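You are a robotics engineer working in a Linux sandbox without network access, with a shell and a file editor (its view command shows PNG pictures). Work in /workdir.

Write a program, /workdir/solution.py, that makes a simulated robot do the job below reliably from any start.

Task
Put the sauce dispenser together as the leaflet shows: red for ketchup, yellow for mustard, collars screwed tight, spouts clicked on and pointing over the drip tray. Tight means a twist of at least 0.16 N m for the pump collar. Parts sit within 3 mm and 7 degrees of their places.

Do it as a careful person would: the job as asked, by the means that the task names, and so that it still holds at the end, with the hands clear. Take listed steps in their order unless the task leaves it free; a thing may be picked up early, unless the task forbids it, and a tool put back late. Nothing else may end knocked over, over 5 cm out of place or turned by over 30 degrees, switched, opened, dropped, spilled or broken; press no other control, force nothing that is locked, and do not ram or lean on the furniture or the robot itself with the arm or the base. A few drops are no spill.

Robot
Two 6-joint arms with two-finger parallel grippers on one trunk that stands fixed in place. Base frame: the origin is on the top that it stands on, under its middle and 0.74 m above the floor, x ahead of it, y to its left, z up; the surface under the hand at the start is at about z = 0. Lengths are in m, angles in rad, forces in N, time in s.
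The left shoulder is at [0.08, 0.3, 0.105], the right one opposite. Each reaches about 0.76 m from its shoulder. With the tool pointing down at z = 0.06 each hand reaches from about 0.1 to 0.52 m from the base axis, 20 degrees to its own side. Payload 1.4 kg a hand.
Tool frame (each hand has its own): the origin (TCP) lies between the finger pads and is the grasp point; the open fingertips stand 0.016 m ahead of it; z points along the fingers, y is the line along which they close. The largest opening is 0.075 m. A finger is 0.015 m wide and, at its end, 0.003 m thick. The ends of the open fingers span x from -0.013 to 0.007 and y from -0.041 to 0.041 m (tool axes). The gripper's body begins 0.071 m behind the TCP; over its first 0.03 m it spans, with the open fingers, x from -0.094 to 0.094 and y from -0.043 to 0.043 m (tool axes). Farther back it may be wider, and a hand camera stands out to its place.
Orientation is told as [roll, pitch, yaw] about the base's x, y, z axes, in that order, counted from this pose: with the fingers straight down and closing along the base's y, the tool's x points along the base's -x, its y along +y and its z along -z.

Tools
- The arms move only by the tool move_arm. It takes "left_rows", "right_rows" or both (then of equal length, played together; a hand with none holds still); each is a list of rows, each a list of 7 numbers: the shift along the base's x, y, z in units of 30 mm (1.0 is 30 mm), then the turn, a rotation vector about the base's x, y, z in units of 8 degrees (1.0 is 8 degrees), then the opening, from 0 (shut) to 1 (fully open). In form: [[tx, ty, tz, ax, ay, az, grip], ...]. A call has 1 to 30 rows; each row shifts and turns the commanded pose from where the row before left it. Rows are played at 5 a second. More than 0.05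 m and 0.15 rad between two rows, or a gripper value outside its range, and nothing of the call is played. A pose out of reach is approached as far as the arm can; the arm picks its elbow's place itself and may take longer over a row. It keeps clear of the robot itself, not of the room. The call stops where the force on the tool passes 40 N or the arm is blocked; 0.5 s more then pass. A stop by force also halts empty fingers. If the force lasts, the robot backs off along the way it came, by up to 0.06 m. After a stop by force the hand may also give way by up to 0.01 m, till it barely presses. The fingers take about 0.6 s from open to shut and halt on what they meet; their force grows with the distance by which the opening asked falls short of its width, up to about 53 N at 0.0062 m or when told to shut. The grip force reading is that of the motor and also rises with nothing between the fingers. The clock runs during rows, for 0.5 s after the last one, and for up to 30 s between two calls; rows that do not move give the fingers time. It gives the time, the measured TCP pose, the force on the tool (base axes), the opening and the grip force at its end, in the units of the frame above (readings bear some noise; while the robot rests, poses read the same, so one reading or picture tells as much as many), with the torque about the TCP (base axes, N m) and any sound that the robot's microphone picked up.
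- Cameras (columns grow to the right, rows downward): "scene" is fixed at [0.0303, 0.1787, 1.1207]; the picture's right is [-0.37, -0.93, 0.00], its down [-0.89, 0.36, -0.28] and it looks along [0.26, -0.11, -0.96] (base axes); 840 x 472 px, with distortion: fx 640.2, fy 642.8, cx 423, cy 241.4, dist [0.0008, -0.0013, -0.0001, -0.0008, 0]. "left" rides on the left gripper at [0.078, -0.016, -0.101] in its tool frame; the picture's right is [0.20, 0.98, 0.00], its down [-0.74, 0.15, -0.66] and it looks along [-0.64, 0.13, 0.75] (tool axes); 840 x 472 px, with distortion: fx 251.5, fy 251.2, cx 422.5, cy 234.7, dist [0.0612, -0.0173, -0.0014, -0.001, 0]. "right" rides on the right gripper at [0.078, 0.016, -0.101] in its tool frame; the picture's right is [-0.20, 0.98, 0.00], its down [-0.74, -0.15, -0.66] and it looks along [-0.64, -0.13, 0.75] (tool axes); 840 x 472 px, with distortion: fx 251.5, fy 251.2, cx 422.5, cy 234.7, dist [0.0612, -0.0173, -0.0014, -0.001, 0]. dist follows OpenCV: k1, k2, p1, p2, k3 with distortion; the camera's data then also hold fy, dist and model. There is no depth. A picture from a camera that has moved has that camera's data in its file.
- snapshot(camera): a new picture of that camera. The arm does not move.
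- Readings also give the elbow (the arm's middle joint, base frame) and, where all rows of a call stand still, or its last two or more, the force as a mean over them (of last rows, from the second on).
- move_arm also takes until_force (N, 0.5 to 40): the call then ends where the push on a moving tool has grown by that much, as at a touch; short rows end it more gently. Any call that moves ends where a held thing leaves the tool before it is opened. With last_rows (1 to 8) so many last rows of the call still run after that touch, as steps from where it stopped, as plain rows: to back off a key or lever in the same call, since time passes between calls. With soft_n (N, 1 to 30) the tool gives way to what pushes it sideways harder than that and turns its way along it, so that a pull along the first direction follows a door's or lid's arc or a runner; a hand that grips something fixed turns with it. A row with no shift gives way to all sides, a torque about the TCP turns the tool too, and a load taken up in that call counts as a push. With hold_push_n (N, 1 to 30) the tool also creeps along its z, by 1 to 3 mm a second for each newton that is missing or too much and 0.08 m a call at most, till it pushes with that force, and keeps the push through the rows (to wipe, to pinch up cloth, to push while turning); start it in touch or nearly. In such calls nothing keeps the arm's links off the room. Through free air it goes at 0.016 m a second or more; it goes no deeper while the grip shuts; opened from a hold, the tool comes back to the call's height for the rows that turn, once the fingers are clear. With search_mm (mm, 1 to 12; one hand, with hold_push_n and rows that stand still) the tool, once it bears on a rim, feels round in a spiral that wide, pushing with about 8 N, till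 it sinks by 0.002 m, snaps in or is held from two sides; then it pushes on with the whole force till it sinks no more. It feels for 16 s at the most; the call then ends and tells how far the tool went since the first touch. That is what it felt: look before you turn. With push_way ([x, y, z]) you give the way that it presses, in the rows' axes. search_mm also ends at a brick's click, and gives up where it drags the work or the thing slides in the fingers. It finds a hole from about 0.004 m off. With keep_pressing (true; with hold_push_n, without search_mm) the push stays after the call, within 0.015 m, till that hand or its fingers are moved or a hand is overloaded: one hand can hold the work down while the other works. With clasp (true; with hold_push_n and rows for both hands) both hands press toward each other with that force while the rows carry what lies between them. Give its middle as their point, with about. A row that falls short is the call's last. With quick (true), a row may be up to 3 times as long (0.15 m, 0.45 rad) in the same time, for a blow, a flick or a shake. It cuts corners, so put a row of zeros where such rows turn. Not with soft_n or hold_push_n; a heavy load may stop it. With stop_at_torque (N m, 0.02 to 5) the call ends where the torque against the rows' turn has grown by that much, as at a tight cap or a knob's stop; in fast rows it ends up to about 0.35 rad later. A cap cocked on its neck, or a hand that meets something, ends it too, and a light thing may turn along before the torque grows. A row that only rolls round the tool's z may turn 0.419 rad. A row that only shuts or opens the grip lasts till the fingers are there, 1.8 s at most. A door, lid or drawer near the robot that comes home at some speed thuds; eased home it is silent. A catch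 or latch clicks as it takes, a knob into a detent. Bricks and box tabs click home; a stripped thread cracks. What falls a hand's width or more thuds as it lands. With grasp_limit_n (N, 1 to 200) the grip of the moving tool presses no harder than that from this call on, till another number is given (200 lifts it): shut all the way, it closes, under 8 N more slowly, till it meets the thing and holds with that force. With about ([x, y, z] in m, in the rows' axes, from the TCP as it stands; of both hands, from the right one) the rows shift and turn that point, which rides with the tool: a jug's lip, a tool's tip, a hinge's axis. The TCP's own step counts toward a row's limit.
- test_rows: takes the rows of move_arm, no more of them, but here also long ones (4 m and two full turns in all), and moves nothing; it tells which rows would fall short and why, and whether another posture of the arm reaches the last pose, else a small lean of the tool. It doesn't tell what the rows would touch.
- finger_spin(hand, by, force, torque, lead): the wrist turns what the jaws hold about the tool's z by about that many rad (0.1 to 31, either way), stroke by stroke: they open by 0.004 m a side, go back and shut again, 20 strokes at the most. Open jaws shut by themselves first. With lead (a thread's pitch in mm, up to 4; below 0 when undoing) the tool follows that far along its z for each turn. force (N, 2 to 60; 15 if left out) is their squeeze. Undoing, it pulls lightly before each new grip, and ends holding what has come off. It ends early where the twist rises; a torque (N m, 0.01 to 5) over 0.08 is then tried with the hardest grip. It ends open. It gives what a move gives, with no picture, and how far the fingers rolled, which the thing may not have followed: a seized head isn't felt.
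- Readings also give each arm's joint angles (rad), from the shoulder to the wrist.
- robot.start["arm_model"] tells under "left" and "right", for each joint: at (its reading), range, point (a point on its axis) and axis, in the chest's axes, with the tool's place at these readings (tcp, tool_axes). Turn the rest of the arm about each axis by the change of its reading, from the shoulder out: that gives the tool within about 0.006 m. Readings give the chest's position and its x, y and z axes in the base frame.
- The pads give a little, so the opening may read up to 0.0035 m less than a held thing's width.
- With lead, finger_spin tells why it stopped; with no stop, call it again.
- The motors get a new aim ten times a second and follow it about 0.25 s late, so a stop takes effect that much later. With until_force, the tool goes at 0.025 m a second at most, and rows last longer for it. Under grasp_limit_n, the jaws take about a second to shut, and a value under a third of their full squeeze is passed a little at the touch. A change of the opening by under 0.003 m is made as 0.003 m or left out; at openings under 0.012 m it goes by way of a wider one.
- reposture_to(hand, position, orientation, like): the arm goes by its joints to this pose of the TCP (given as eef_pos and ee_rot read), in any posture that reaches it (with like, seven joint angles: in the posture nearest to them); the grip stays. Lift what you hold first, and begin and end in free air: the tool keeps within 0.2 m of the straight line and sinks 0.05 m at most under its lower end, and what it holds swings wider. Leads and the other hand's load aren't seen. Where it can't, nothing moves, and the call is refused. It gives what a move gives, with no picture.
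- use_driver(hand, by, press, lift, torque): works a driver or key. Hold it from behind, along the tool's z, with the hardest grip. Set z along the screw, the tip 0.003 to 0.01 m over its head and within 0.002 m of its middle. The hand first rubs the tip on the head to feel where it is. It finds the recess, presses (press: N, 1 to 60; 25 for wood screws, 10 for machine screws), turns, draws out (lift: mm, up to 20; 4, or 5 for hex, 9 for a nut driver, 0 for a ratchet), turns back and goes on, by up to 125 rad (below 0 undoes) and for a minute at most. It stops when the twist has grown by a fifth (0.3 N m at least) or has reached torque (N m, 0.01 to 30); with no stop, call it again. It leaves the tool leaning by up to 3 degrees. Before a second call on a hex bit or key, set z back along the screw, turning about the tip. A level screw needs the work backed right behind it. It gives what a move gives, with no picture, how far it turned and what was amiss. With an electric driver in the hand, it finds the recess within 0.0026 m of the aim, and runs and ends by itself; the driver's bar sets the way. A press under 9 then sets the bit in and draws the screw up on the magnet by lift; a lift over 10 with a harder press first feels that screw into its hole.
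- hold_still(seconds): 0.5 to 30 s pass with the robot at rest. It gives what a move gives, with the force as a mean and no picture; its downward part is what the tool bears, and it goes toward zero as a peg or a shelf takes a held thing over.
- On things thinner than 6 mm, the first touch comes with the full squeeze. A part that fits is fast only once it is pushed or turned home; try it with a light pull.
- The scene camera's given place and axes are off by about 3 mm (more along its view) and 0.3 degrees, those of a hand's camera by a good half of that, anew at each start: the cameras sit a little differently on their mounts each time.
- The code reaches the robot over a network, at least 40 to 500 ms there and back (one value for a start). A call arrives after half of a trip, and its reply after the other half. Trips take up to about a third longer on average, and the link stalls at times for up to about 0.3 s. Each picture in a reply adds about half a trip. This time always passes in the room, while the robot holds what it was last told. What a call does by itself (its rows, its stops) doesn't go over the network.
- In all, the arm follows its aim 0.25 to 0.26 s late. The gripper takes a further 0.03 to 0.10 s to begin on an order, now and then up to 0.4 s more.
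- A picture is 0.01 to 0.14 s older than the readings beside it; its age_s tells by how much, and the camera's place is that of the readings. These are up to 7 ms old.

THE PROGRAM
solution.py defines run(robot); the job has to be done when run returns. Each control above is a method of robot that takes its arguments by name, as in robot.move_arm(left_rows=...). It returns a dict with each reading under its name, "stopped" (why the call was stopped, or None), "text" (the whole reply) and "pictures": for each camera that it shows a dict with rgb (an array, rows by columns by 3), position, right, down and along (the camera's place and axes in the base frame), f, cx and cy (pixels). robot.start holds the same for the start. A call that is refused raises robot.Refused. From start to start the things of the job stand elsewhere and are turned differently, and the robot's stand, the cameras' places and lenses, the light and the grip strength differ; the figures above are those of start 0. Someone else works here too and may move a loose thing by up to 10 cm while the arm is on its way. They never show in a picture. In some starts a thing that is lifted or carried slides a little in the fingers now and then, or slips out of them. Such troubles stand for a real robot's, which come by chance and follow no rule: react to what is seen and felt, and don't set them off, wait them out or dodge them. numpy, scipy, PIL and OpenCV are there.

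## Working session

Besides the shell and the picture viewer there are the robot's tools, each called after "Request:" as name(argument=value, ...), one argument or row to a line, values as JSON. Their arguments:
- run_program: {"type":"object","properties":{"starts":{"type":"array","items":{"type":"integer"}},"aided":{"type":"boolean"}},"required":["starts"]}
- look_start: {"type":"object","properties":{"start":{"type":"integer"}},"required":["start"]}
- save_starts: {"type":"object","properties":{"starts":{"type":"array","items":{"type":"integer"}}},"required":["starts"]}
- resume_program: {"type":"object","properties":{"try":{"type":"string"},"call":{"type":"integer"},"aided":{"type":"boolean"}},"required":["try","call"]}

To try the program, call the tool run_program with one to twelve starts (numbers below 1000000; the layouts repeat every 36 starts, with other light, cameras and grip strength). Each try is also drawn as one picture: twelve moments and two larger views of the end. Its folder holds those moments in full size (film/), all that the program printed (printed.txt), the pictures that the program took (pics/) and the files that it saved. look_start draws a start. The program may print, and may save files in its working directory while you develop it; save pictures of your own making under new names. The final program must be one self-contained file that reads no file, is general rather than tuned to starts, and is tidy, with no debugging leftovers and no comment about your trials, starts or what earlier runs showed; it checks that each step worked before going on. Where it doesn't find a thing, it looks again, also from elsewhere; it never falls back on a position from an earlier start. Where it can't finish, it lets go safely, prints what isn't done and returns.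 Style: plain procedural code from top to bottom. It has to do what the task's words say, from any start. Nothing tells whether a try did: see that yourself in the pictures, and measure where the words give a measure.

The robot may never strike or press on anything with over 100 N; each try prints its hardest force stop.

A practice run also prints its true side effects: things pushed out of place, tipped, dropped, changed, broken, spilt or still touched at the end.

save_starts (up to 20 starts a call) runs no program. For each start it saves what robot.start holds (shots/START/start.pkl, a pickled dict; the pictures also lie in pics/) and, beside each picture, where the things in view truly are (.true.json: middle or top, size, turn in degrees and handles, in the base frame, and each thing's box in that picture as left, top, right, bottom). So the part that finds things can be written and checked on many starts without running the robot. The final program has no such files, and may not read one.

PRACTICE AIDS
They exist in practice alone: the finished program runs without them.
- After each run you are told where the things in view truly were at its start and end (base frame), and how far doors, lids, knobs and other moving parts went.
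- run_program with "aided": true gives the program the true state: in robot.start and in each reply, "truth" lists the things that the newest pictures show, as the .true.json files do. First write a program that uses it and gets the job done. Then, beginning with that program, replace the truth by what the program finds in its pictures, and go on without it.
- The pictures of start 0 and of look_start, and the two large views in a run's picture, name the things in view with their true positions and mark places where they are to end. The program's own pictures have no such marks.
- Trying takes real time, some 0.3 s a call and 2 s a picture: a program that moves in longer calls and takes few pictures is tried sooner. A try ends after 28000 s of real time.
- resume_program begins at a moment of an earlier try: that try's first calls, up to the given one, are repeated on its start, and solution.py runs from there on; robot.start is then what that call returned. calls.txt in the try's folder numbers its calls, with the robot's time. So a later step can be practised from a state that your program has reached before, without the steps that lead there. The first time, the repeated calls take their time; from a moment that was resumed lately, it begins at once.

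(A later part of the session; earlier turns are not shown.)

Request:
run_program(
  starts=[3,7,2,11,12,13,14,15],
  aided=true,
)

```text
start 3: the program ran to its end; ended at 188 s after 73 calls; force stops 0; side effects: none; picture: runs/024_start3/film.png
truly, at the start (base frame, m): sauce dispenser middle [0.468, 0.114, 0.052], turned 135.0 degrees; drip tray middle [0.696, 0.244, 0.011], turned -137.0 degrees; pump barrel middle [0.61, 0.36, 0.049], turned 60.0 degrees; valve ball middle [0.276, -0.041, 0.01], turned 154.0 degrees; pump spring middle [0.376, 0.408, 0.02], turned 8.0 degrees; pump plunger middle [0.583, -0.019, 0.04], turned 33.0 degrees; pump barrel middle [0.242, 0.033, 0.049], turned 67.0 degrees; valve ball middle [0.441, -0.086, 0.01], turned -147.0 degrees; pump spring middle [0.367, 0.293, 0.02], turned -178.0 degrees; pump plunger middle [0.781, 0.179, 0.04], turned 106.0 degrees; pump collar middle [0.719, 0.394, 0.02], turned -127.0 degrees; pump spout middle [0.527, 0.309, 0.015], turned 69.0 degrees; pump collar middle [0.172, -0.11, 0.02], turned 6.0 degrees; pump spout middle [0.306, -0.327, 0.015], turned -79.0 degrees; ball rest middle [0.297, -0.17, 0.007], turned -135.0 degrees; yellow mustard refill middle [0.233, -0.587, 0.13], turned -130.0 degrees
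truly, at the end (base frame, m): sauce dispenser middle [0.468, 0.114, 0.052], turned 135.0 degrees; drip tray middle [0.696, 0.244, 0.011], turned -137.0 degrees; pump barrel middle [0.61, 0.36, 0.049], turned 60.0 degrees; valve ball middle [0.276, -0.041, 0.01], turned 154.0 degrees; pump spring middle [0.376, 0.408, 0.02], turned 8.0 degrees; pump plunger middle [0.583, -0.019, 0.04], turned 33.0 degrees; pump barrel middle [0.242, 0.033, 0.049], turned 67.0 degrees; valve ball middle [0.441, -0.086, 0.01], turned -147.0 degrees; pump spring middle [0.367, 0.293, 0.02], turned -178.0 degrees; pump plunger middle [0.781, 0.179, 0.04], turned 106.0 degrees; pump collar middle [0.719, 0.394, 0.02], turned -127.0 degrees; pump spout middle [0.527, 0.309, 0.015], turned 69.0 degrees; pump collar middle [0.172, -0.11, 0.02], turned 6.0 degrees; pump spout middle [0.306, -0.327, 0.015], turned -79.0 degrees; yellow mustard refill middle [0.233, -0.587, 0.13], turned -130.0 degrees; ball rest middle [0.297, -0.17, 0.007], turned -135.0 degrees
Setback: the dispenser is nowhere to be seen
Not done: tray (front)

start 7: the program ran to its end; ended at 412 s after 242 calls; force stops 0; side effects: none; picture: runs/024_start7/film.png
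truly, at the start (base frame, m): sauce dispenser middle [0.333, 0.298, 0.052], turned 9.0 degrees; drip tray middle [0.779, 0.31, 0.011], turned -37.0 degrees; pump barrel middle [0.614, 0.352, 0.049], turned -150.0 degrees; valve ball middle [0.272, -0.183, 0.01], turned -46.0 degrees; pump spring middle [0.46, 0.172, 0.02], turned -87.0 degrees; pump plunger middle [0.554, 0.076, 0.04], turned -136.0 degrees; pump barrel middle [0.232, -0.246, 0.049], turned -28.0 degrees; valve ball middle [0.438, -0.054, 0.01], turned -57.0 degrees; pump spring middle [0.267, 0.066, 0.02], turned -13.0 degrees; pump plunger middle [0.559, 0.191, 0.04], turned 92.0 degrees; pump collar middle [0.631, 0.502, 0.02], turned 103.0 degrees; pump spout middle [0.437, 0.512, 0.015], turned -148.0 degrees; pump collar middle [0.469, 0.017, 0.02], turned 129.0 degrees; pump spout middle [0.149, -0.038, 0.015], turned -39.0 degrees; ball rest middle [0.297, -0.099, 0.007], turned -135.0 degrees; yellow mustard refill middle [0.233, -0.516, 0.13], turned -130.0 degrees
truly, at the end (base frame, m): sauce dispenser middle [0.333, 0.298, 0.052], turned 9.0 degrees; drip tray middle [0.341, 0.249, 0.015], turned 9.0 degrees; pump barrel middle [0.236, 0.124, 0.049], turned 179.0 degrees; valve ball middle [0.272, -0.183, 0.01], turned -46.0 degrees; pump spring middle [0.46, 0.172, 0.02], turned -87.0 degrees; pump plunger middle [0.554, 0.076, 0.04], turned -136.0 degrees; pump barrel middle [0.232, -0.246, 0.049], turned -28.0 degrees; valve ball middle [0.438, -0.054, 0.01], turned -57.0 degrees; pump spring middle [0.267, 0.066, 0.02], turned -13.0 degrees; pump plunger middle [0.559, 0.191, 0.04], turned 92.0 degrees; pump collar middle [0.631, 0.502, 0.02], turned 103.0 degrees; pump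 spout middle [0.437, 0.512, 0.015], turned -148.0 degrees; pump collar middle [0.469, 0.017, 0.02], turned 129.0 degrees; pump spout middle [0.149, -0.038, 0.015], turned -39.0 degrees; yellow mustard refill middle [0.233, -0.516, 0.13], turned -130.0 degrees
The dispenser is put together.

start 2: the program ran to its end; ended at 308 s after 195 calls; force stops 0; side effects: none; picture: runs/024_start2/film.png
truly, at the start (base frame, m): sauce dispenser middle [0.273, 0.333, 0.052], turned -92.0 degrees; drip tray middle [0.326, 0.67, 0.011], turned 89.0 degrees; pump barrel middle [0.428, 0.368, 0.049], turned 97.0 degrees; valve ball middle [0.385, -0.064, 0.01], turned 117.0 degrees; pump spring middle [0.29, 0.519, 0.02], turned -116.0 degrees; pump plunger middle [0.146, 0.418, 0.04], turned 174.0 degrees; pump barrel middle [0.47, -0.003, 0.049], turned -79.0 degrees; valve ball middle [0.28, 0.135, 0.01], turned -170.0 degrees; pump spring middle [0.402, 0.237, 0.02], turned 176.0 degrees; pump plunger middle [0.371, 0.514, 0.04], turned -26.0 degrees; pump collar middle [0.025, 0.561, 0.02], turned 24.0 degrees; pump spout middle [0.091, 0.704, 0.015], turned -69.0 degrees; pump collar middle [0.313, -0.066, 0.02], turned 34.0 degrees; pump spout middle [0.073, 0.146, 0.015], turned -114.0 degrees; leaflet middle [0.623, 0.328, 0.133], turned -90.0 degrees; yellow mustard refill middle [0.63, -0.3, 0.13], turned -85.0 degrees
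truly, at the end (base frame, m): sauce dispenser middle [0.273, 0.333, 0.052], turned -92.0 degrees; drip tray middle [0.219, 0.335, 0.015], turned 88.0 degrees; pump barrel middle [0.428, 0.368, 0.049], turned 97.0 degrees; valve ball middle [0.385, -0.064, 0.01], turned 117.0 degrees; pump spring middle [0.29, 0.519, 0.02], turned -116.0 degrees; pump plunger middle [0.146, 0.418, 0.04], turned 174.0 degrees; pump barrel middle [0.47, -0.003, 0.049], turned -79.0 degrees; valve ball middle [0.28, 0.135, 0.01], turned -170.0 degrees; pump spring middle [0.402, 0.237, 0.02], turned 176.0 degrees; pump plunger middle [0.371, 0.514, 0.04], turned -26.0 degrees; pump collar middle [0.025, 0.561, 0.02], turned 24.0 degrees; pump spout middle [0.091, 0.704, 0.015], turned -69.0 degrees; pump collar middle [0.313, -0.066, 0.02], turned 34.0 degrees; pump spout middle [0.073, 0.146, 0.015], turned -114.0 degrees; yellow mustard refill middle [0.63, -0.3, 0.13], turned -85.0 degrees
Setback: no room to dip the tray into its recess
Setback: no room to dip the tray into its recess
The dispenser is put together.

start 11: the program ran to its end; ended at 362 s after 200 calls; force stops 0; side effects: none; picture: runs/024_start11/film.png
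truly, at the start (base frame, m): sauce dispenser middle [0.236, 0.123, 0.052], turned -77.0 degrees; drip tray middle [0.461, 0.403, 0.011], turned -44.0 degrees; pump barrel middle [0.376, 0.561, 0.049], turned 171.0 degrees; valve ball middle [0.365, -0.091, 0.01], turned 157.0 degrees; pump spring middle [0.433, 0.096, 0.02], turned -88.0 degrees; pump plunger middle [0.38, 0.004, 0.04], turned -81.0 degrees; pump barrel middle [0.422, 0.248, 0.049], turned -114.0 degrees; valve ball middle [0.525, -0.123, 0.01], turned -25.0 degrees; pump spring middle [0.461, 0.014, 0.02], turned -135.0 degrees; pump plunger middle [0.547, 0.242, 0.04], turned 130.0 degrees; pump spout middle [0.507, 0.113, 0.015], turned 18.0 degrees; pump collar middle [0.528, -0.275, 0.02], turned 18.0 degrees; pump spout middle [0.328, -0.169, 0.015], turned -94.0 degrees; ball rest middle [0.48, -0.16, 0.007], turned -90.0 degrees; leaflet middle [0.71, 0.168, 0.133], turned -87.0 degrees; yellow mustard refill middle [0.73, -0.5, 0.13], turned -85.0 degrees
truly, at the end (base frame, m): sauce dispenser middle [0.236, 0.123, 0.052], turned -77.0 degrees; drip tray middle [0.186, 0.111, 0.015], turned -77.0 degrees; pump barrel middle [0.376, 0.561, 0.049], turned 171.0 degrees; valve ball middle [0.365, -0.091, 0.01], turned 157.0 degrees; pump spring middle [0.433, 0.096, 0.02], turned -88.0 degrees; pump plunger middle [0.38, 0.004, 0.04], turned -81.0 degrees; pump barrel middle [0.422, 0.248, 0.049], turned -114.0 degrees; valve ball middle [0.525, -0.123, 0.01], turned -25.0 degrees; pump spring middle [0.461, 0.014, 0.02], turned -135.0 degrees; pump plunger middle [0.547, 0.242, 0.04], turned 130.0 degrees; pump collar middle [0.21, 0.348, 0.02], turned 76.0 degrees; pump spout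 middle [0.507, 0.113, 0.015], turned 18.0 degrees; pump collar middle [0.528, -0.275, 0.02], turned 18.0 degrees; pump spout middle [0.328, -0.169, 0.015], turned -94.0 degrees
The dispenser is put together.

start 12: the program ran to its end; ended at 426 s after 292 calls; force stops 1, the hardest at 40 N; side effects: none; picture: runs/024_start12/film.png
truly, at the start (base frame, m): sauce dispenser middle [0.37, 0.139, 0.052], turned -136.0 degrees; drip tray middle [0.607, 0.249, 0.011], turned -141.0 degrees; pump barrel middle [0.523, 0.315, 0.049], turned 131.0 degrees; valve ball middle [0.384, -0.035, 0.01], turned 93.0 degrees; pump spring middle [0.33, 0.328, 0.02], turned 47.0 degrees; pump plunger middle [0.114, -0.197, 0.04], turned -47.0 degrees; pump barrel middle [0.539, 0.111, 0.049], turned 22.0 degrees; valve ball middle [0.262, -0.047, 0.01], turned 40.0 degrees; pump spring middle [0.293, -0.236, 0.02], turned 150.0 degrees; pump plunger middle [0.591, 0.377, 0.04], turned 66.0 degrees; pump collar middle [0.827, 0.363, 0.02], turned -65.0 degrees; pump spout middle [0.459, 0.438, 0.015], turned -145.0 degrees; pump collar middle [0.188, -0.084, 0.02], turned 40.0 degrees; pump spout middle [0.025, -0.151, 0.015], turned -54.0 degrees; ball rest middle [0.262, -0.134, 0.007], turned -135.0 degrees; yellow mustard refill middle [0.198, -0.552, 0.13], turned -130.0 degrees
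truly, at the end (base frame, m): sauce dispenser middle [0.37, 0.138, 0.052], turned -136.0 degrees; drip tray middle [0.333, 0.175, 0.015], turned 44.0 degrees; pump barrel middle [0.523, 0.315, 0.049], turned 131.0 degrees; valve ball middle [0.384, -0.035, 0.01], turned 93.0 degrees; pump spring middle [0.33, 0.328, 0.02], turned 47.0 degrees; pump plunger middle [0.114, -0.197, 0.04], turned -47.0 degrees; pump barrel middle [0.539, 0.11, 0.049], turned 22.0 degrees; valve ball middle [0.262, -0.047, 0.01], turned 40.0 degrees; pump spring middle [0.293, -0.236, 0.02], turned 150.0 degrees; pump plunger middle [0.591, 0.377, 0.04], turned 66.0 degrees; pump collar middle [0.827, 0.363, 0.02], turned -65.0 degrees; pump spout middle [0.459, 0.438, 0.015], turned -145.0 degrees; pump collar middle [0.188, -0.084, 0.02], turned 40.0 degrees; pump spout middle [0.025, -0.151, 0.015], turned -54.0 degrees; yellow mustard refill middle [0.198, -0.552, 0.13], turned -130.0 degrees; ball rest middle [0.262, -0.134, 0.007], turned -135.0 degrees
Setback: the tray is no longer where it was
Setback: the tray won't go into its recess
The dispenser is put together.

start 13: the program ran to its end; ended at 240 s after 137 calls; force stops 0; side effects: none; picture: runs/024_start13/film.png
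truly, at the start (base frame, m): sauce dispenser middle [0.368, 0.162, 0.052], turned 102.0 degrees; drip tray middle [0.562, 0.437, 0.011], turned -156.0 degrees; pump barrel middle [0.545, 0.025, 0.049], turned -135.0 degrees; valve ball middle [0.367, -0.109, 0.01], turned 134.0 degrees; pump spring middle [0.548, 0.324, 0.02], turned 75.0 degrees; pump plunger middle [0.525, -0.063, 0.04], turned -55.0 degrees; pump barrel middle [0.249, -0.248, 0.049], turned -73.0 degrees; valve ball middle [0.524, -0.235, 0.01], turned 123.0 degrees; pump spring middle [0.421, -0.003, 0.02], turned 25.0 degrees; pump plunger middle [0.388, 0.346, 0.04], turned 179.0 degrees; pump collar middle [0.325, 0.482, 0.02], turned -41.0 degrees; pump spout middle [0.243, 0.375, 0.015], turned 55.0 degrees; pump collar middle [0.403, -0.253, 0.02], turned -118.0 degrees; pump spout middle [0.277, -0.052, 0.015], turned -114.0 degrees; ball rest middle [0.48, -0.16, 0.007], turned -90.0 degrees; leaflet middle [0.698, 0.142, 0.133], turned -90.0 degrees
truly, at the end (base frame, m): sauce dispenser middle [0.368, 0.162, 0.052], turned 102.0 degrees; drip tray middle [0.418, 0.174, 0.015], turned 102.0 degrees; pump barrel middle [0.545, 0.025, 0.049], turned -135.0 degrees; valve ball middle [0.367, -0.109, 0.01], turned 134.0 degrees; pump spring middle [0.548, 0.324, 0.02], turned 75.0 degrees; pump plunger middle [0.525, -0.063, 0.04], turned -55.0 degrees; pump barrel middle [0.249, -0.248, 0.049], turned -73.0 degrees; valve ball middle [0.524, -0.235, 0.01], turned 123.0 degrees; pump spring middle [0.421, -0.003, 0.02], turned 25.0 degrees; pump plunger middle [0.388, 0.346, 0.04], turned 179.0 degrees; pump collar middle [0.325, 0.482, 0.02], turned -41.0 degrees; pump spout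 middle [0.243, 0.375, 0.015], turned 55.0 degrees; pump collar middle [0.403, -0.253, 0.02], turned -118.0 degrees; pump spout middle [0.277, -0.052, 0.015], turned -114.0 degrees
The dispenser is put together.

start 14: the program ran to its end; ended at 215 s after 128 calls; force stops 0; side effects: none; picture: runs/024_start14/film.png
truly, at the start (base frame, m): sauce dispenser middle [0.359, 0.03, 0.052], turned -90.0 degrees; drip tray middle [0.54, 0.182, 0.011], turned -84.0 degrees; pump barrel middle [0.489, 0.003, 0.049], turned 81.0 degrees; valve ball middle [0.571, -0.119, 0.01], turned 106.0 degrees; pump spring middle [0.47, 0.196, 0.02], turned -125.0 degrees; pump plunger middle [0.233, -0.052, 0.04], turned -12.0 degrees; pump barrel middle [0.333, -0.186, 0.049], turned -49.0 degrees; valve ball middle [0.367, -0.121, 0.01], turned -34.0 degrees; pump spring middle [0.635, -0.26, 0.02], turned -66.0 degrees; pump plunger middle [0.408, 0.351, 0.04], turned -32.0 degrees; pump collar middle [0.35, 0.252, 0.02], turned 117.0 degrees; pump spout middle [0.597, 0.473, 0.015], turned 124.0 degrees; pump collar middle [0.399, -0.304, 0.02], turned -170.0 degrees; pump spout middle [0.195, 0.052, 0.015], turned 158.0 degrees; ball rest middle [0.48, -0.26, 0.007], turned -90.0 degrees; leaflet middle [0.714, 0.054, 0.133], turned -91.0 degrees
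truly, at the end (base frame, m): sauce dispenser middle [0.359, 0.03, 0.052], turned -90.0 degrees; drip tray middle [0.306, 0.028, 0.015], turned -90.0 degrees; pump barrel middle [0.489, 0.003, 0.049], turned 81.0 degrees; valve ball middle [0.571, -0.119, 0.01], turned 106.0 degrees; pump spring middle [0.47, 0.196, 0.02], turned -125.0 degrees; pump plunger middle [0.233, -0.052, 0.04], turned -12.0 degrees; pump barrel middle [0.333, -0.186, 0.049], turned -49.0 degrees; valve ball middle [0.367, -0.121, 0.01], turned -34.0 degrees; pump spring middle [0.635, -0.26, 0.02], turned -66.0 degrees; pump plunger middle [0.408, 0.351, 0.04], turned -32.0 degrees; pump collar middle [0.35, 0.252, 0.02], turned 117.0 degrees; pump spout middle [0.597, 0.473, 0.015], turned 124.0 degrees; pump collar middle [0.399, -0.304, 0.02], turned -170.0 degrees; pump spout middle [0.195, 0.052, 0.015], turned 158.0 degrees
The dispenser is put together.

start 15: the program ran to its end; ended at 281 s after 146 calls; force stops 0; side effects: none; picture: runs/024_start15/film.png
truly, at the start (base frame, m): sauce dispenser middle [0.299, -0.12, 0.052], turned 84.0 degrees; drip tray middle [0.521, 0.118, 0.011], turned -88.0 degrees; pump barrel middle [0.461, -0.159, 0.049], turned -178.0 degrees; valve ball middle [0.404, -0.492, 0.01], turned 168.0 degrees; pump spring middle [0.163, -0.085, 0.02], turned -27.0 degrees; pump plunger middle [0.256, -0.381, 0.04], turned 98.0 degrees; pump barrel middle [0.509, -0.295, 0.049], turned 75.0 degrees; valve ball middle [0.304, -0.31, 0.01], turned 109.0 degrees; pump spring middle [0.544, -0.173, 0.02], turned -124.0 degrees; pump plunger middle [0.475, -0.055, 0.04], turned 39.0 degrees; pump collar middle [0.361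, 0.16, 0.02], turned -154.0 degrees; pump spout middle [0.112, 0.125, 0.015], turned -121.0 degrees; pump collar middle [0.394, -0.318, 0.02], turned -142.0 degrees; pump spout middle [0.579, -0.459, 0.015], turned 64.0 degrees; ball rest middle [0.48, -0.46, 0.007], turned -90.0 degrees; leaflet middle [0.715, -0.133, 0.133], turned -94.0 degrees
truly, at the end (base frame, m): sauce dispenser middle [0.299, -0.12, 0.052], turned 84.0 degrees; drip tray middle [0.351, -0.124, 0.015], turned -97.0 degrees; pump barrel middle [0.461, -0.159, 0.049], turned -178.0 degrees; valve ball middle [0.404, -0.492, 0.01], turned 168.0 degrees; pump spring middle [0.163, -0.085, 0.02], turned -27.0 degrees; pump plunger middle [0.256, -0.381, 0.04], turned 98.0 degrees; pump barrel middle [0.509, -0.295, 0.049], turned 75.0 degrees; valve ball middle [0.304, -0.31, 0.01], turned 109.0 degrees; pump spring middle [0.544, -0.173, 0.02], turned -124.0 degrees; pump plunger middle [0.475, -0.055, 0.04], turned 39.0 degrees; pump collar middle [0.361, 0.16, 0.02], turned -154.0 degrees; pump spout middle [0.112, 0.125, 0.015], turned -121.0 degrees; pump collar middle [0.394, -0.318, 0.02], turned -142.0 degrees; pump spout middle [0.579, -0.459, 0.015], turned 64.0 degrees; ball rest middle [0.48, -0.46, 0.007], turned -90.0 degrees
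The dispenser is put together.
```

```bash
cd /workdir; ls; wc -l src/*; ls runs | tail -20; cat st.sh lv.sh; cat build.py
```

```text
an.py
ba.py
ba2.py
ba3.py
build.py
cal1.pkl
cal2.pkl
cal3.pkl
cal4.pkl
calib.py
cl.py
cm.py
cp.py
crop.py
dev.py
e.py
ed.py
errm.py
exp.py
exp1.py
exp_old.py
hv.py
hx.py
hx2.py
jl.py
lg.py
lv.sh
maps.py
mont.py
off.py
old
picks.pkl
pics
pl.py
rel.py
runs
shots
show.py
sl.py
solution.py
src
st.sh
start0
sv.py
t.py
t1.py
t2.py
t3.py
t4.py
t5.py
tr.py
v
why.py
    74 src/a_head.py
   168 src/b_shapes.py
   111 src/c_arm.py
   164 src/d_motion.py
   246 src/e_sight.py
   114 src/f_plan.py
   263 src/g_find.py
   130 src/h_calib.py
   170 src/i_grasp.py
   636 src/j_handle.py
   163 src/k_job.py
  2239 total
022_start5
022_start6
022_start8
022_start9
023_start10
023_start17
023_start2
023_start25
023_start3
023_start5
023_start7
023_start9
024_start11
024_start12
024_start13
024_start14
024_start15
024_start2
024_start3
024_start7
#!/bin/bash
# st.sh RUNPREFIX : one line per start
for d in runs/$1_*; do
  echo "$(basename $d) $(tail -n1 $d/dbg.txt | cut -c1-40) done $(grep -c DONE $d/dbg.txt) | $(grep 'SETBACK\|Error' $d/dbg.txt | sed -E 's/^\[([0-9]+) [0-9]+s\] SETBACK (the )?/\1 /' | cut -c1-42 | head -${2:-8} | tr '\n' ';')"
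done
#!/bin/bash
# lv.sh RUN FROM TO [exclude pattern]
awk -v a=$2 -v b=$3 '{n=substr($1,2)+0; if(n>=a&&n<=b) print}' runs/$1/dbg.txt | grep -v "None stops so far\|${4:-  found}" | sed -E 's/array//g; s/ +/ /g; s/pump //' | cut -c1-190
"""build.py final | dev [RUN CALL [function in exp.py]]"""
import sys,glob,os
def source(dev,resume=None):
    s=''.join(open(f).read() for f in sorted(glob.glob('/workdir/src/*.py')))
    if not dev: return ''.join(l for l in s.splitlines(True) if '#DEV' not in l)
    return s+open('/workdir/dev.py').read()+f'\nRESUME = {resume!r}\n'+f"STEPS[:] = STEPS[:{os.environ.get('N', 13)}]\n"+(open('/workdir/exp.py').read() if resume and len(resume)>2 else '')
if __name__=='__main__':
    a=sys.argv[2:]
    s=source(sys.argv[1]=='dev',(a[0],int(a[1]),*a[2:]) if a else None); compile(s,'solution.py','exec')
    open('/workdir/solution.py','w').write(s); print(len(s.splitlines()),'lines')
```

```bash
cd /workdir; cat runs/024_start3/dbg.txt | cut -c1-220 | head -80
```

```text
[14 20s]   found spout red [1.08 0.93 0.87 0.82] [0.494 0.323] err [-1.1  2.2 -0.   1.3]
[14 20s]   found spout yellow [1.31 1.02 0.99 0.84] [ 0.341 -0.319] err [ 2.   1.5 -0.  -0.5]
[14 20s]   found rest None [1.76 1.76 0.97] [ 0.297 -0.168] err [ 0.3  1.7 -0.   0. ]
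[14 20s]   found collar None [1.51] [ 0.172 -0.109] err [ 0.2  1.4 -0. ]
[14 20s]   found barrel None [0.82] [0.551 0.334] err [-59.5 -26.   -0.5]
[14 20s]   found ball None [1.36 1.32] [ 0.276 -0.04 ] err [ 0.   1.  -0.5]
[14 20s]   found ball None [1.32] [ 0.441 -0.085] err [ 0.   1.  -0.5]
[14 20s]   found spring None [1.23 1.13] [0.368 0.294] err [1. 1. 0.]
[14 20s]   found spring None [1.13] [0.376 0.409] err [0. 1. 0.]
[14 20s] MAP [('barrel', array([-59.5, -26. ,  -0.5]))] missing ['dispenser', 'tray', 'plunger', 'plunger', 'collar', 'barrel']
[33 53s] calibration [0.82 0.77 0.62 0.47 0.31 0.   0.67 0.76]
[33 53s]    {'left': (array([ 0.22,  0.53,  0.03, -3.29, -2.14,  2.85]), array([-15.4,   3.5,   9.6,  -0.6,  -0.4,  -0.4])), 'right': (array([ 0.03, -0.29, -0.11, -0.97, -0.85,  0.82]), array([-0.6,  2.1,  2.1,  0. , -0.
[33 53s]   found spout red [1.06] [0.495 0.324] err [-0.5  4.6 -0.   2.6]
[33 53s]   found spout yellow [1.18 1.01 1.   0.98] [ 0.341 -0.319] err [ 2.4  2.3 -0.  -0.5]
[33 53s]   found rest None [1.6  1.6  1.59 1.07] [ 0.297 -0.167] err [ 0.5  3.  -0.   0. ]
[33 53s]   found collar None [1.39] [ 0.172 -0.107] err [ 0.1  3.1 -0. ]
[33 53s]   found barrel None [1.11 0.84] [0.611 0.369] err [ 0.9  8.6 -0.5]
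[33 53s]   found barrel None [0.84] [0.24  0.032] err [-2.1 -1.2 -0.5]
[33 53s]   found ball None [1.34 1.27] [ 0.277 -0.038] err [ 1.   3.  -0.5]
[33 53s]   found ball None [1.27] [ 0.441 -0.084] err [ 0.   2.  -0.5]
[33 53s]   found spring None [1. 1. 1.] [0.72  0.382] err [344. -26.   0.]
[33 53s]   found spring None [1.09 1.   1.   0.99] [0.692 0.378] err [316. -30.   0.]
[33 53s] MAP [('barrel', array([ 0.9,  8.6, -0.5])), ('spring', array([344., -26.,   0.])), ('spring', array([316., -30.,   0.]))] missing ['dispenser', 'tray', 'plunger', 'plunger', 'collar']
[36 68s]   found tray None [1.17] [0.702 0.259] err [ 6.4 14.5  1.2  5.7]
[71 174s] SETBACK the dispenser is nowhere to be seen
[73 188s] cpu 76 rss 330
```

```bash
cd /workdir; cat src/a_head.py src/b_shapes.py src/c_arm.py
```

```text
"""Assembles the sauce dispenser in the leaflet's order.

Poses are 4x4 matrices in a frame whose z = 0 is the table top. The scene camera maps
the table, the hand cameras calibrate the arms on that map, and every part is then
picked, lined up over its place by sight, fitted and checked.
"""
from itertools import combinations
from types import SimpleNamespace

import cv2
import numpy as np
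from scipy import ndimage
from scipy.linalg import block_diag
from scipy.spatial.transform import Rotation

MM, DEG = 0.001, np.pi / 180
SIDE, OTHER = {"left": 1.0, "right": -1.0}, {"left": "right", "right": "left"}
S = SimpleNamespace()  # all that the program knows about the robot and the table


# ---------------------------------------------------------------- geometry

def shift(x=0.0, y=0.0, z=0.0):
    T = np.tile(np.eye(4), np.broadcast(x, y, z).shape + (1, 1))
    T[..., 0, 3], T[..., 1, 3], T[..., 2, 3] = x, y, z
    return T


def turn(axis, angle):
    i, j = {"x": (1, 2), "y": (2, 0), "z": (0, 1)}[axis]
    T = np.tile(np.eye(4), np.shape(angle) + (1, 1))
    T[..., i, i] = T[..., j, j] = np.cos(angle)
    T[..., j, i], T[..., i, j] = np.sin(angle), -np.sin(angle)
    return T


def pose(place, axes):
    T = shift(*place)
    T[:3, :3] = axes
    return T


def apply(T, points):
    return points @ np.swapaxes(T[..., :3, :3], -1, -2) + (T[..., None, :3, 3] if T.ndim > 2 else T[:3, 3])


def nudged(T, step):
    """T shifted by step[:3] and turned about its own origin by step[3:], in the outer axes."""
    return pose(T[:3, 3] + step[:3], cv2.Rodrigues(np.array(step[3:], float))[0] @ T[:3, :3])


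def difference(T, origin):
    """The step that nudges origin to T."""
    return np.r_[T[:3, 3] - origin[:3, 3], Rotation.from_matrix(T[:3, :3] @ origin[:3, :3].T).as_rotvec()]


def axes_along(direction):
    z = direction / norm(direction)
    x = np.cross([0, 1, 0] if abs(z[1]) < 0.9 else [1, 0, 0], z)
    x /= norm(x)
    return np.array([x, np.cross(z, x), z]).T


def heading(T):
    return np.arctan2(T[1, 0], T[0, 0])


def leaning(T):
    return np.arccos(np.clip(T[2, 2], -1, 1))


inv, norm = np.linalg.inv, np.linalg.norm
DOWN = turn("y", np.pi)


# ---------------------------------------------------------------- the parts' shapes (mm)

def solid(form, T, size):
    return SimpleNamespace(form=form, T=T, back=inv(T), size=np.array(size, float) * MM)


def cylinder(radius, z0, z1, x=0, y=0, top=None):
    return solid("cylinder", shift(x * MM, y * MM, z0 * MM), [radius, top or radius, z1 - z0])


def tube(radius, a, b):
    along = np.subtract(b, a)
    return solid("cylinder", pose(np.multiply(a, MM), axes_along(along)), [radius, radius, norm(along)])


def box(low, high):
    return solid("box", shift(*np.add(low, high) / 2 * MM), np.subtract(high, low) / 2)


def ring(radius, z, x=0, y=0):
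    return solid("ring", shift(x * MM, y * MM, z * MM), [radius])


def rim(x, y, z):
    return solid("rim", shift(z=z * MM), [x, y, 0])


SHAPES = {
    "dispenser": [box([-115, -18.4, 0], [115, 81.6, 90]), box([-99.7, -81.5, 0], [99.7, -18.4, 10.3])]
    + [s for x in (-60, 60) for s in (cylinder(24, 90, 104, x, 31.6), ring(18.4, 104, x, 31.6))],
    "tray": [box([-93.6, -23.6, 2.5], [93.6, 23.6, 22]), rim(92, 22, 22)],
    "barrel": [cylinder(18, 2.3, 75), cylinder(23, 75, 79), cylinder(18, 79, 97), ring(13.9, 97),
               cylinder(15.8, 0, 2.3, top=18)],
    "ball": [solid("sphere", shift(z=9.5 * MM), [9.5])],
    "spring": [cylinder(12.7, 0.3, 39.7)],
    "plunger": [cylinder(10.8, 0, 2.3, top=13), cylinder(13, 2.3, 16), cylinder(6.8, 16, 78), cylinder(6.8, 78, 80, top=5)],
    "collar": [cylinder(29, 0, 18.7), cylinder(29, 18.7, 23, top=23.7), cylinder(23.7, 23, 40), ring(7.4, 40)],
    "spout": [cylinder(17, 0, 26), cylinder(17, 26, 30, top=14), tube(4.2, [0, 0, 19.5], [0, -73, 19.5]),
              tube(4.2, [0, -73, 19.5], [0, -81, 9.3])],
    "rest": [box([-50, -20, 0], [50, 20, 14])],
}
NOZZLE = np.r_[np.linspace([0, -22, 19.5], [0, -70, 19.5], 13), np.linspace([0, -74, 18], [0, -79, 12], 3)] * MM  # its middle line
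LABELS = {"red": box([-105, -18.7, 50], [-15, -18.4, 75]), "yellow": box([15, -18.7, 50], [105, -18.4, 75])}
SHAPES["dispenser"] += LABELS.values()
PLACES = {"front": shift(0, -51.7 * MM), "red": shift(-60 * MM, 31.6 * MM), "yellow": shift(60 * MM, 31.6 * MM)}

ANGLES = (np.arange(48) + 0.5) * 2 * np.pi / 48
CIRCLE = np.c_[np.cos(ANGLES), np.sin(ANGLES), 0 * ANGLES]
CORNERS = np.array([[x, y, z] for x in (-1, 1) for y in (-1, 1) for z in (-1, 1)], float)
BOX_EDGES = [(a, b) for a in CORNERS for b in CORNERS if (b >= a).all() and (b - a).sum() == 2]
RIM_EDGES = [(a, b) for a, b in BOX_EDGES if b[2] < 0]


def corners(s):
    """Points whose convex hull is the solid."""
    if s.form == "box":
        return apply(s.T, np.vstack([np.linspace(a, b, 9) for a, b in BOX_EDGES]) * s.size)
    if s.form == "sphere":
        return apply(s.T, np.vstack([CIRCLE[::3] * np.cos(a) + [0, 0, np.sin(a)] for a in np.arange(-3, 4) / 2]) * s.size)
    return apply(s.T, np.vstack([CIRCLE[::2] * s.size[0], CIRCLE[::2] * s.size[1] + [0, 0, s.size[2]]]))


SOLIDS = {kind: [s for s in shape if s.form not in ("ring", "rim")] for kind, shape in SHAPES.items()}  # the others are mere edges
HULLS = {kind: [corners(s) for s in solids] for kind, solids in SOLIDS.items()}
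POINTS = {kind: np.vstack(hulls) for kind, hulls in HULLS.items()}
MIDDLE = {kind: (points.min(0) + points.max(0)) / 2 for kind, points in POINTS.items()}
RADIUS = {kind: norm(points - MIDDLE[kind], axis=1).max() for kind, points in POINTS.items()}


def on_its_side(kind, slope):
    T = turn("y", (90 - slope) * DEG) @ shift(*-MIDDLE[kind])
    return shift(z=-apply(T, POINTS[kind])[:, 2].min()) @ T


LYING = {kind: on_its_side(kind, slope) for kind, slope in (("barrel", 3.9), ("plunger", -5.7), ("spring", 0), ("collar", 0))}


def distance_to(kind, points):
    """Signed distance of points (in the part's frame) from the part."""
    nearest = np.full(points.shape[:-1], np.inf)
    for s in SOLIDS[kind]:
        p = apply(s.back, points)
        if s.form == "box":
            d = abs(p) - s.size
        elif s.form == "sphere":
            d = norm(p, axis=-1, keepdims=True) - s.size
        else:
            d = np.stack([norm(p[..., :2], axis=-1) - s.size[:2].max(), abs(p[..., 2] - s.size[2] / 2) - s.size[2] / 2], -1)
        nearest = np.minimum(nearest, norm(np.maximum(d, 0), axis=-1) + np.minimum(d.max(-1), 0))
    return nearest


def hides(kind, points, eye):
    """Which points the part hides from the eye (all in the part's frame)."""
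    hidden = np.zeros(len(points), bool)
    for s in SOLIDS[kind]:
        p = apply(s.back, points)
        ray = apply(s.back, eye) - p + 1e-12
        enter, leave = np.zeros(len(p)), np.ones(len(p))
        slabs = []
        if s.form == "box":
            slabs = [(k, 2e-5 - s.size[k], s.size[k] - 2e-5) for k in range(3)]
        else:
            n = 3 if s.form == "sphere" else 2
            a, b = (ray[:, :n] ** 2).sum(1), (p[:, :n] * ray[:, :n]).sum(1)
            root = np.sqrt(np.maximum(b * b - a * ((p[:, :n] ** 2).sum(1) - (s.size[:2].min() - 2e-4) ** 2), 0))
            enter, leave = np.maximum(enter, (-b - root) / a), np.minimum(leave, (root - b) / a)
            if n == 2:
                slabs = [(2, 2e-5, s.size[2] - 2e-5)]
        for k, low, high in slabs:
            t0, t1 = (low - p[:, k]) / ray[:, k], (high - p[:, k]) / ray[:, k]
            enter, leave = np.maximum(enter, np.minimum(t0, t1)), np.minimum(leave, np.maximum(t0, t1))
        hidden |= leave > enter + 1e-6
    return hidden


def mirrored_horizon(eye):
    """On a mirror ball of radius 1: the border of the part that doesn't show the table."""
    normals = eye / norm(eye) + CIRCLE
    return normals / norm(normals, axis=1, keepdims=True)


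def outline(kind, eye):
    """The part's edges and silhouette as seen from the eye: points, and steps to their neighbours."""
    points, steps = [], []
    for s in SHAPES[kind]:
        e = apply(s.back, eye)
        rings, lines = [], []
        if s.form == "ring":
            rings = [CIRCLE * s.size]
        elif s.form == "sphere":
            rings = [mirrored_horizon(e) * s.size]
        elif s.form in ("box", "rim"):
            lines = np.array(BOX_EDGES if s.form == "box" else RIM_EDGES) * s.size
        else:
            rings = [CIRCLE * s.size[0], CIRCLE * s.size[1] + [0, 0, s.size[2]]]
            for side in (-1, 1):
                a = np.arctan2(e[1], e[0]) + side * np.arccos(min(1, s.size[0] / (norm(e[:2]) + 1e-9)))
                out = np.array([np.cos(a), np.sin(a), 0])
                lines.append((out * s.size[0], out * s.size[1] + [0, 0, s.size[2]]))
        for r in rings:
            points.append(apply(s.T, r))
            steps.append((np.roll(r, -1, 0) - np.roll(r, 1, 0)) / 2 @ s.T[:3, :3].T)
        for a, b in lines:
            n = min(int(norm(b - a) / (2.5 * MM)), 40)
            if n:
                points.append(apply(s.T, a + (b - a) * (np.arange(n)[:, None] + 0.5) / n))
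                steps.append(np.tile(s.T[:3, :3] @ (b - a) / n, (n, 1)))
    return np.vstack(points), np.vstack(steps)


def new_thing(kind, colour):
    """state is loose, held or fitted; a fitted part has a place, and a seat in the dispenser's frame."""
    return SimpleNamespace(kind=kind, colour=colour, T=np.eye(4), state="loose", place=None, may_lie=False, sought=False)


def middle_of(thing):
    return apply(thing.T, MIDDLE[thing.kind])


def lowest(thing):
    return apply(thing.T, POINTS[thing.kind])[:, 2].min()


def lying(T):
    return leaning(T) > 45 * DEG


# ---------------------------------------------------------------- the arms

# Joints: base, shoulder, elbow, wrist pitch, wrist yaw, roll.
SHOULDER, UPPER_ARM, FOREARM, FOREARM_BEND, WRIST = shift(0.02, 0, 0.1053), 0.264, 0.2522, 0.2405, 0.0742
TCP_ON_WRIST = shift(0.0445, 0, 0.166)
JOINT_LOW = np.array([-2.58, -1.535, 0.3, -1.535, -1.535, -2.059])
JOINT_HIGH = np.array([2.58, 2.059, 3.05, 1.535, 1.535, 2.059])
FRICTION = np.array([6.5, 22, 17, 22, 15, 11]) * 1e-3  # how far a moving joint trails its command
DROOP = np.array([0, -4, 1, -1, 0, 0]) * 1e-3  # where the command lies when friction bears nothing
KICK = np.array([14, 40, 31, 39, 30, 24]) * 1e-3  # the short pulse that just frees a joint
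JUMP = np.array([3, 3.5, 4, 2.5, 2, 2.5]) * 1e-3  # how unevenly it then moves
STIFFNESS = np.array([80, 80, 80, 10, 10, 10.0])
SAG = np.array([0.4, 0.4, 0.7]) * DEG
FULL_OPENING = 0.075
# Calibration of an arm: joint offsets, shift of its base, shift and turn of its camera.
ARM_DOUBT = np.r_[np.array([0.5, 0.5, 0.5, 3, 3, 3]) * DEG, [15 * MM] * 3, [1.5 * MM] * 3, [0.2 * DEG] * 3]


def base_of(hand):
    return np.array([0.06, 0.3 * SIDE[hand], 0.0])


def links(hand, q):
    """Frames at the shoulder, the elbow, the wrist's pitch joint, its middle, and the tool."""
    shoulder = shift(*base_of(hand)) @ turn("z", q[..., 0]) @ SHOULDER @ turn("y", q[..., 1])
    elbow = shoulder @ shift(z=UPPER_ARM) @ turn("y", q[..., 2] - FOREARM_BEND)
    pitch = elbow @ shift(z=FOREARM) @ turn("y", q[..., 3] + FOREARM_BEND)
    wrist = pitch @ shift(z=WRIST)
    return shoulder, elbow, pitch, wrist, wrist @ turn("x", -q[..., 4]) @ turn("z", -q[..., 5]) @ TCP_ON_WRIST


def solve_joints(hand, T):
    """Inverse of links(). For a pose out of reach, the elbow comes out beyond its range."""
    w = (T @ inv(TCP_ON_WRIST))[..., :3, 3] - base_of(hand)
    swing = np.arctan2(w[..., 1], w[..., 0])
    local = turn("z", -swing) @ T
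    pitch = np.arctan2(local[..., 0, 2], local[..., 2, 2]) % (2 * np.pi)
    x = np.hypot(w[..., 0], w[..., 1]) - SHOULDER[0, 3] - WRIST * np.sin(pitch)
    z = w[..., 2] - SHOULDER[2, 3] - WRIST * np.cos(pitch)
    cosine = (x * x + z * z - UPPER_ARM ** 2 - FOREARM ** 2) / (2 * UPPER_ARM * FOREARM)
    bend = np.arccos(np.clip(cosine, -1, 1))
    lift = np.arctan2(x, z) - np.arctan2(FOREARM * np.sin(bend), UPPER_ARM + FOREARM * np.cos(bend))
    return np.stack([swing, lift, bend + FOREARM_BEND, pitch - lift - bend - FOREARM_BEND,
                     np.arcsin(np.clip(local[..., 1, 2], -1, 1)), -np.arctan2(local[..., 1, 0], local[..., 1, 1])], -1)


def joint_room(q):
    return np.minimum(q - JOINT_LOW, JOINT_HIGH - q).min(-1)


def joint_error(q, calibration):
    """True joint angles less the read ones."""
    lever = np.sin(np.cumsum(q[..., 1:4], -1) - [0, FOREARM_BEND, 0])
    error = np.zeros(q.shape) + calibration[:6]
    error[..., 1:4] += SAG * lever @ np.array([[0.6, 0, 0], [0.4, 1, 0], [0, 0, 1]])
    return error


def true_links(hand, q, calibration=None):
    calibration = S.calibration[hand] if calibration is None else calibration
    base = S.slack[hand] @ shift(*calibration[6:9])
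    return [base @ T for T in links(hand, q + joint_error(q, calibration))]


def tool_at(hand, q):
    return true_links(hand, q)[-1]


def joints_for(hand, T):
    """The joint readings at which the tool truly stands at T."""
    calibration = S.calibration[hand]
    q = solve_joints(hand, shift(*-calibration[6:9]) @ inv(S.slack[hand]) @ T)
    return q - joint_error(q - joint_error(q, calibration), calibration)


def camera_at(hand, q, calibration):
    return true_links(hand, q, calibration)[-1] @ nudged(S.mount[hand], calibration[9:])


def jacobian(hand, point):
    """How a point that rides on the tool shifts and turns with each joint."""
    frames = tool_at(hand, S.q[hand] + np.vstack([np.zeros(6), np.eye(6) * 1e-5])) @ shift(*point)
    return np.array([difference(T, frames[0]) for T in frames[1:]]).T / 1e-5


# Balls (x, y, z, radius in mm) that fill the robot. A finger's y counts from its pad.
FINGER_BALLS = np.array([[2, 1, 12, 4], [2, 1, 3, 5], [-7, 1, 2, 5], [1, 2, -12, 7], [-14, 2, -12, 7],
                         [-2, 5, -28, 10], [-20, 5, -28, 10], [-5, 10, -45, 13], [-28, 10, -45, 13],
                         [-7, 12, -60, 14], [-30, 12, -60, 14], [-55, 12, -62, 14]]) * MM
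BODY_BALLS = np.array([[x, y, -80, 18] for x in (-10, -44, -78) for y in (-28, 0, 28)]
                      + [[-44.5, 0, z, 34] for z in (-112, -140, -170)]
                      + [[84, -17, -107, 17], [52, -12, -114, 11], [25, -8, -120, 11], [0, -4, -125, 11]]) * MM
LINK_BALLS = [np.array(balls) * MM for balls in (
    [[0, 0, -50, 48], [0, 0, 0, 50], [0, 0, 60, 42], [0, 0, 115, 38], [0, 0, 170, 42], [0, 0, 220, 52]],
    [[0, 0, 0, 54], [-40, 0, 40, 45], [-45, 0, 90, 38], [-32, 0, 140, 36], [-18, 0, 190, 38]],
    [[0, 0, 0, 46]], [[-55, 0, -5, 42]])]
ARM_BALL_COUNT = sum(len(balls) for balls in LINK_BALLS)
TRUNK_BALLS = np.array([[0, 0, 15, 52]] + [[min(0, (100 - z) * 0.325), 0, z, 42 if z < 120 else 30] for z in range(60, 900, 30)]) * MM


def hand_balls(hand, opening):
    finger = FINGER_BALLS + [0, opening / 2, 0, 0]
    return np.vstack([finger, finger * [1, -1, 1, 1], BODY_BALLS * [1, SIDE[hand], 1, 1]])


def arm_balls(hand, q, on_tool):
    groups = LINK_BALLS + [on_tool]
    centres = [apply(T, balls[:, :3]) for T, balls in zip(true_links(hand, q), groups)]
    return np.concatenate(centres, -2), np.concatenate([balls[:, 3] for balls in groups])
```

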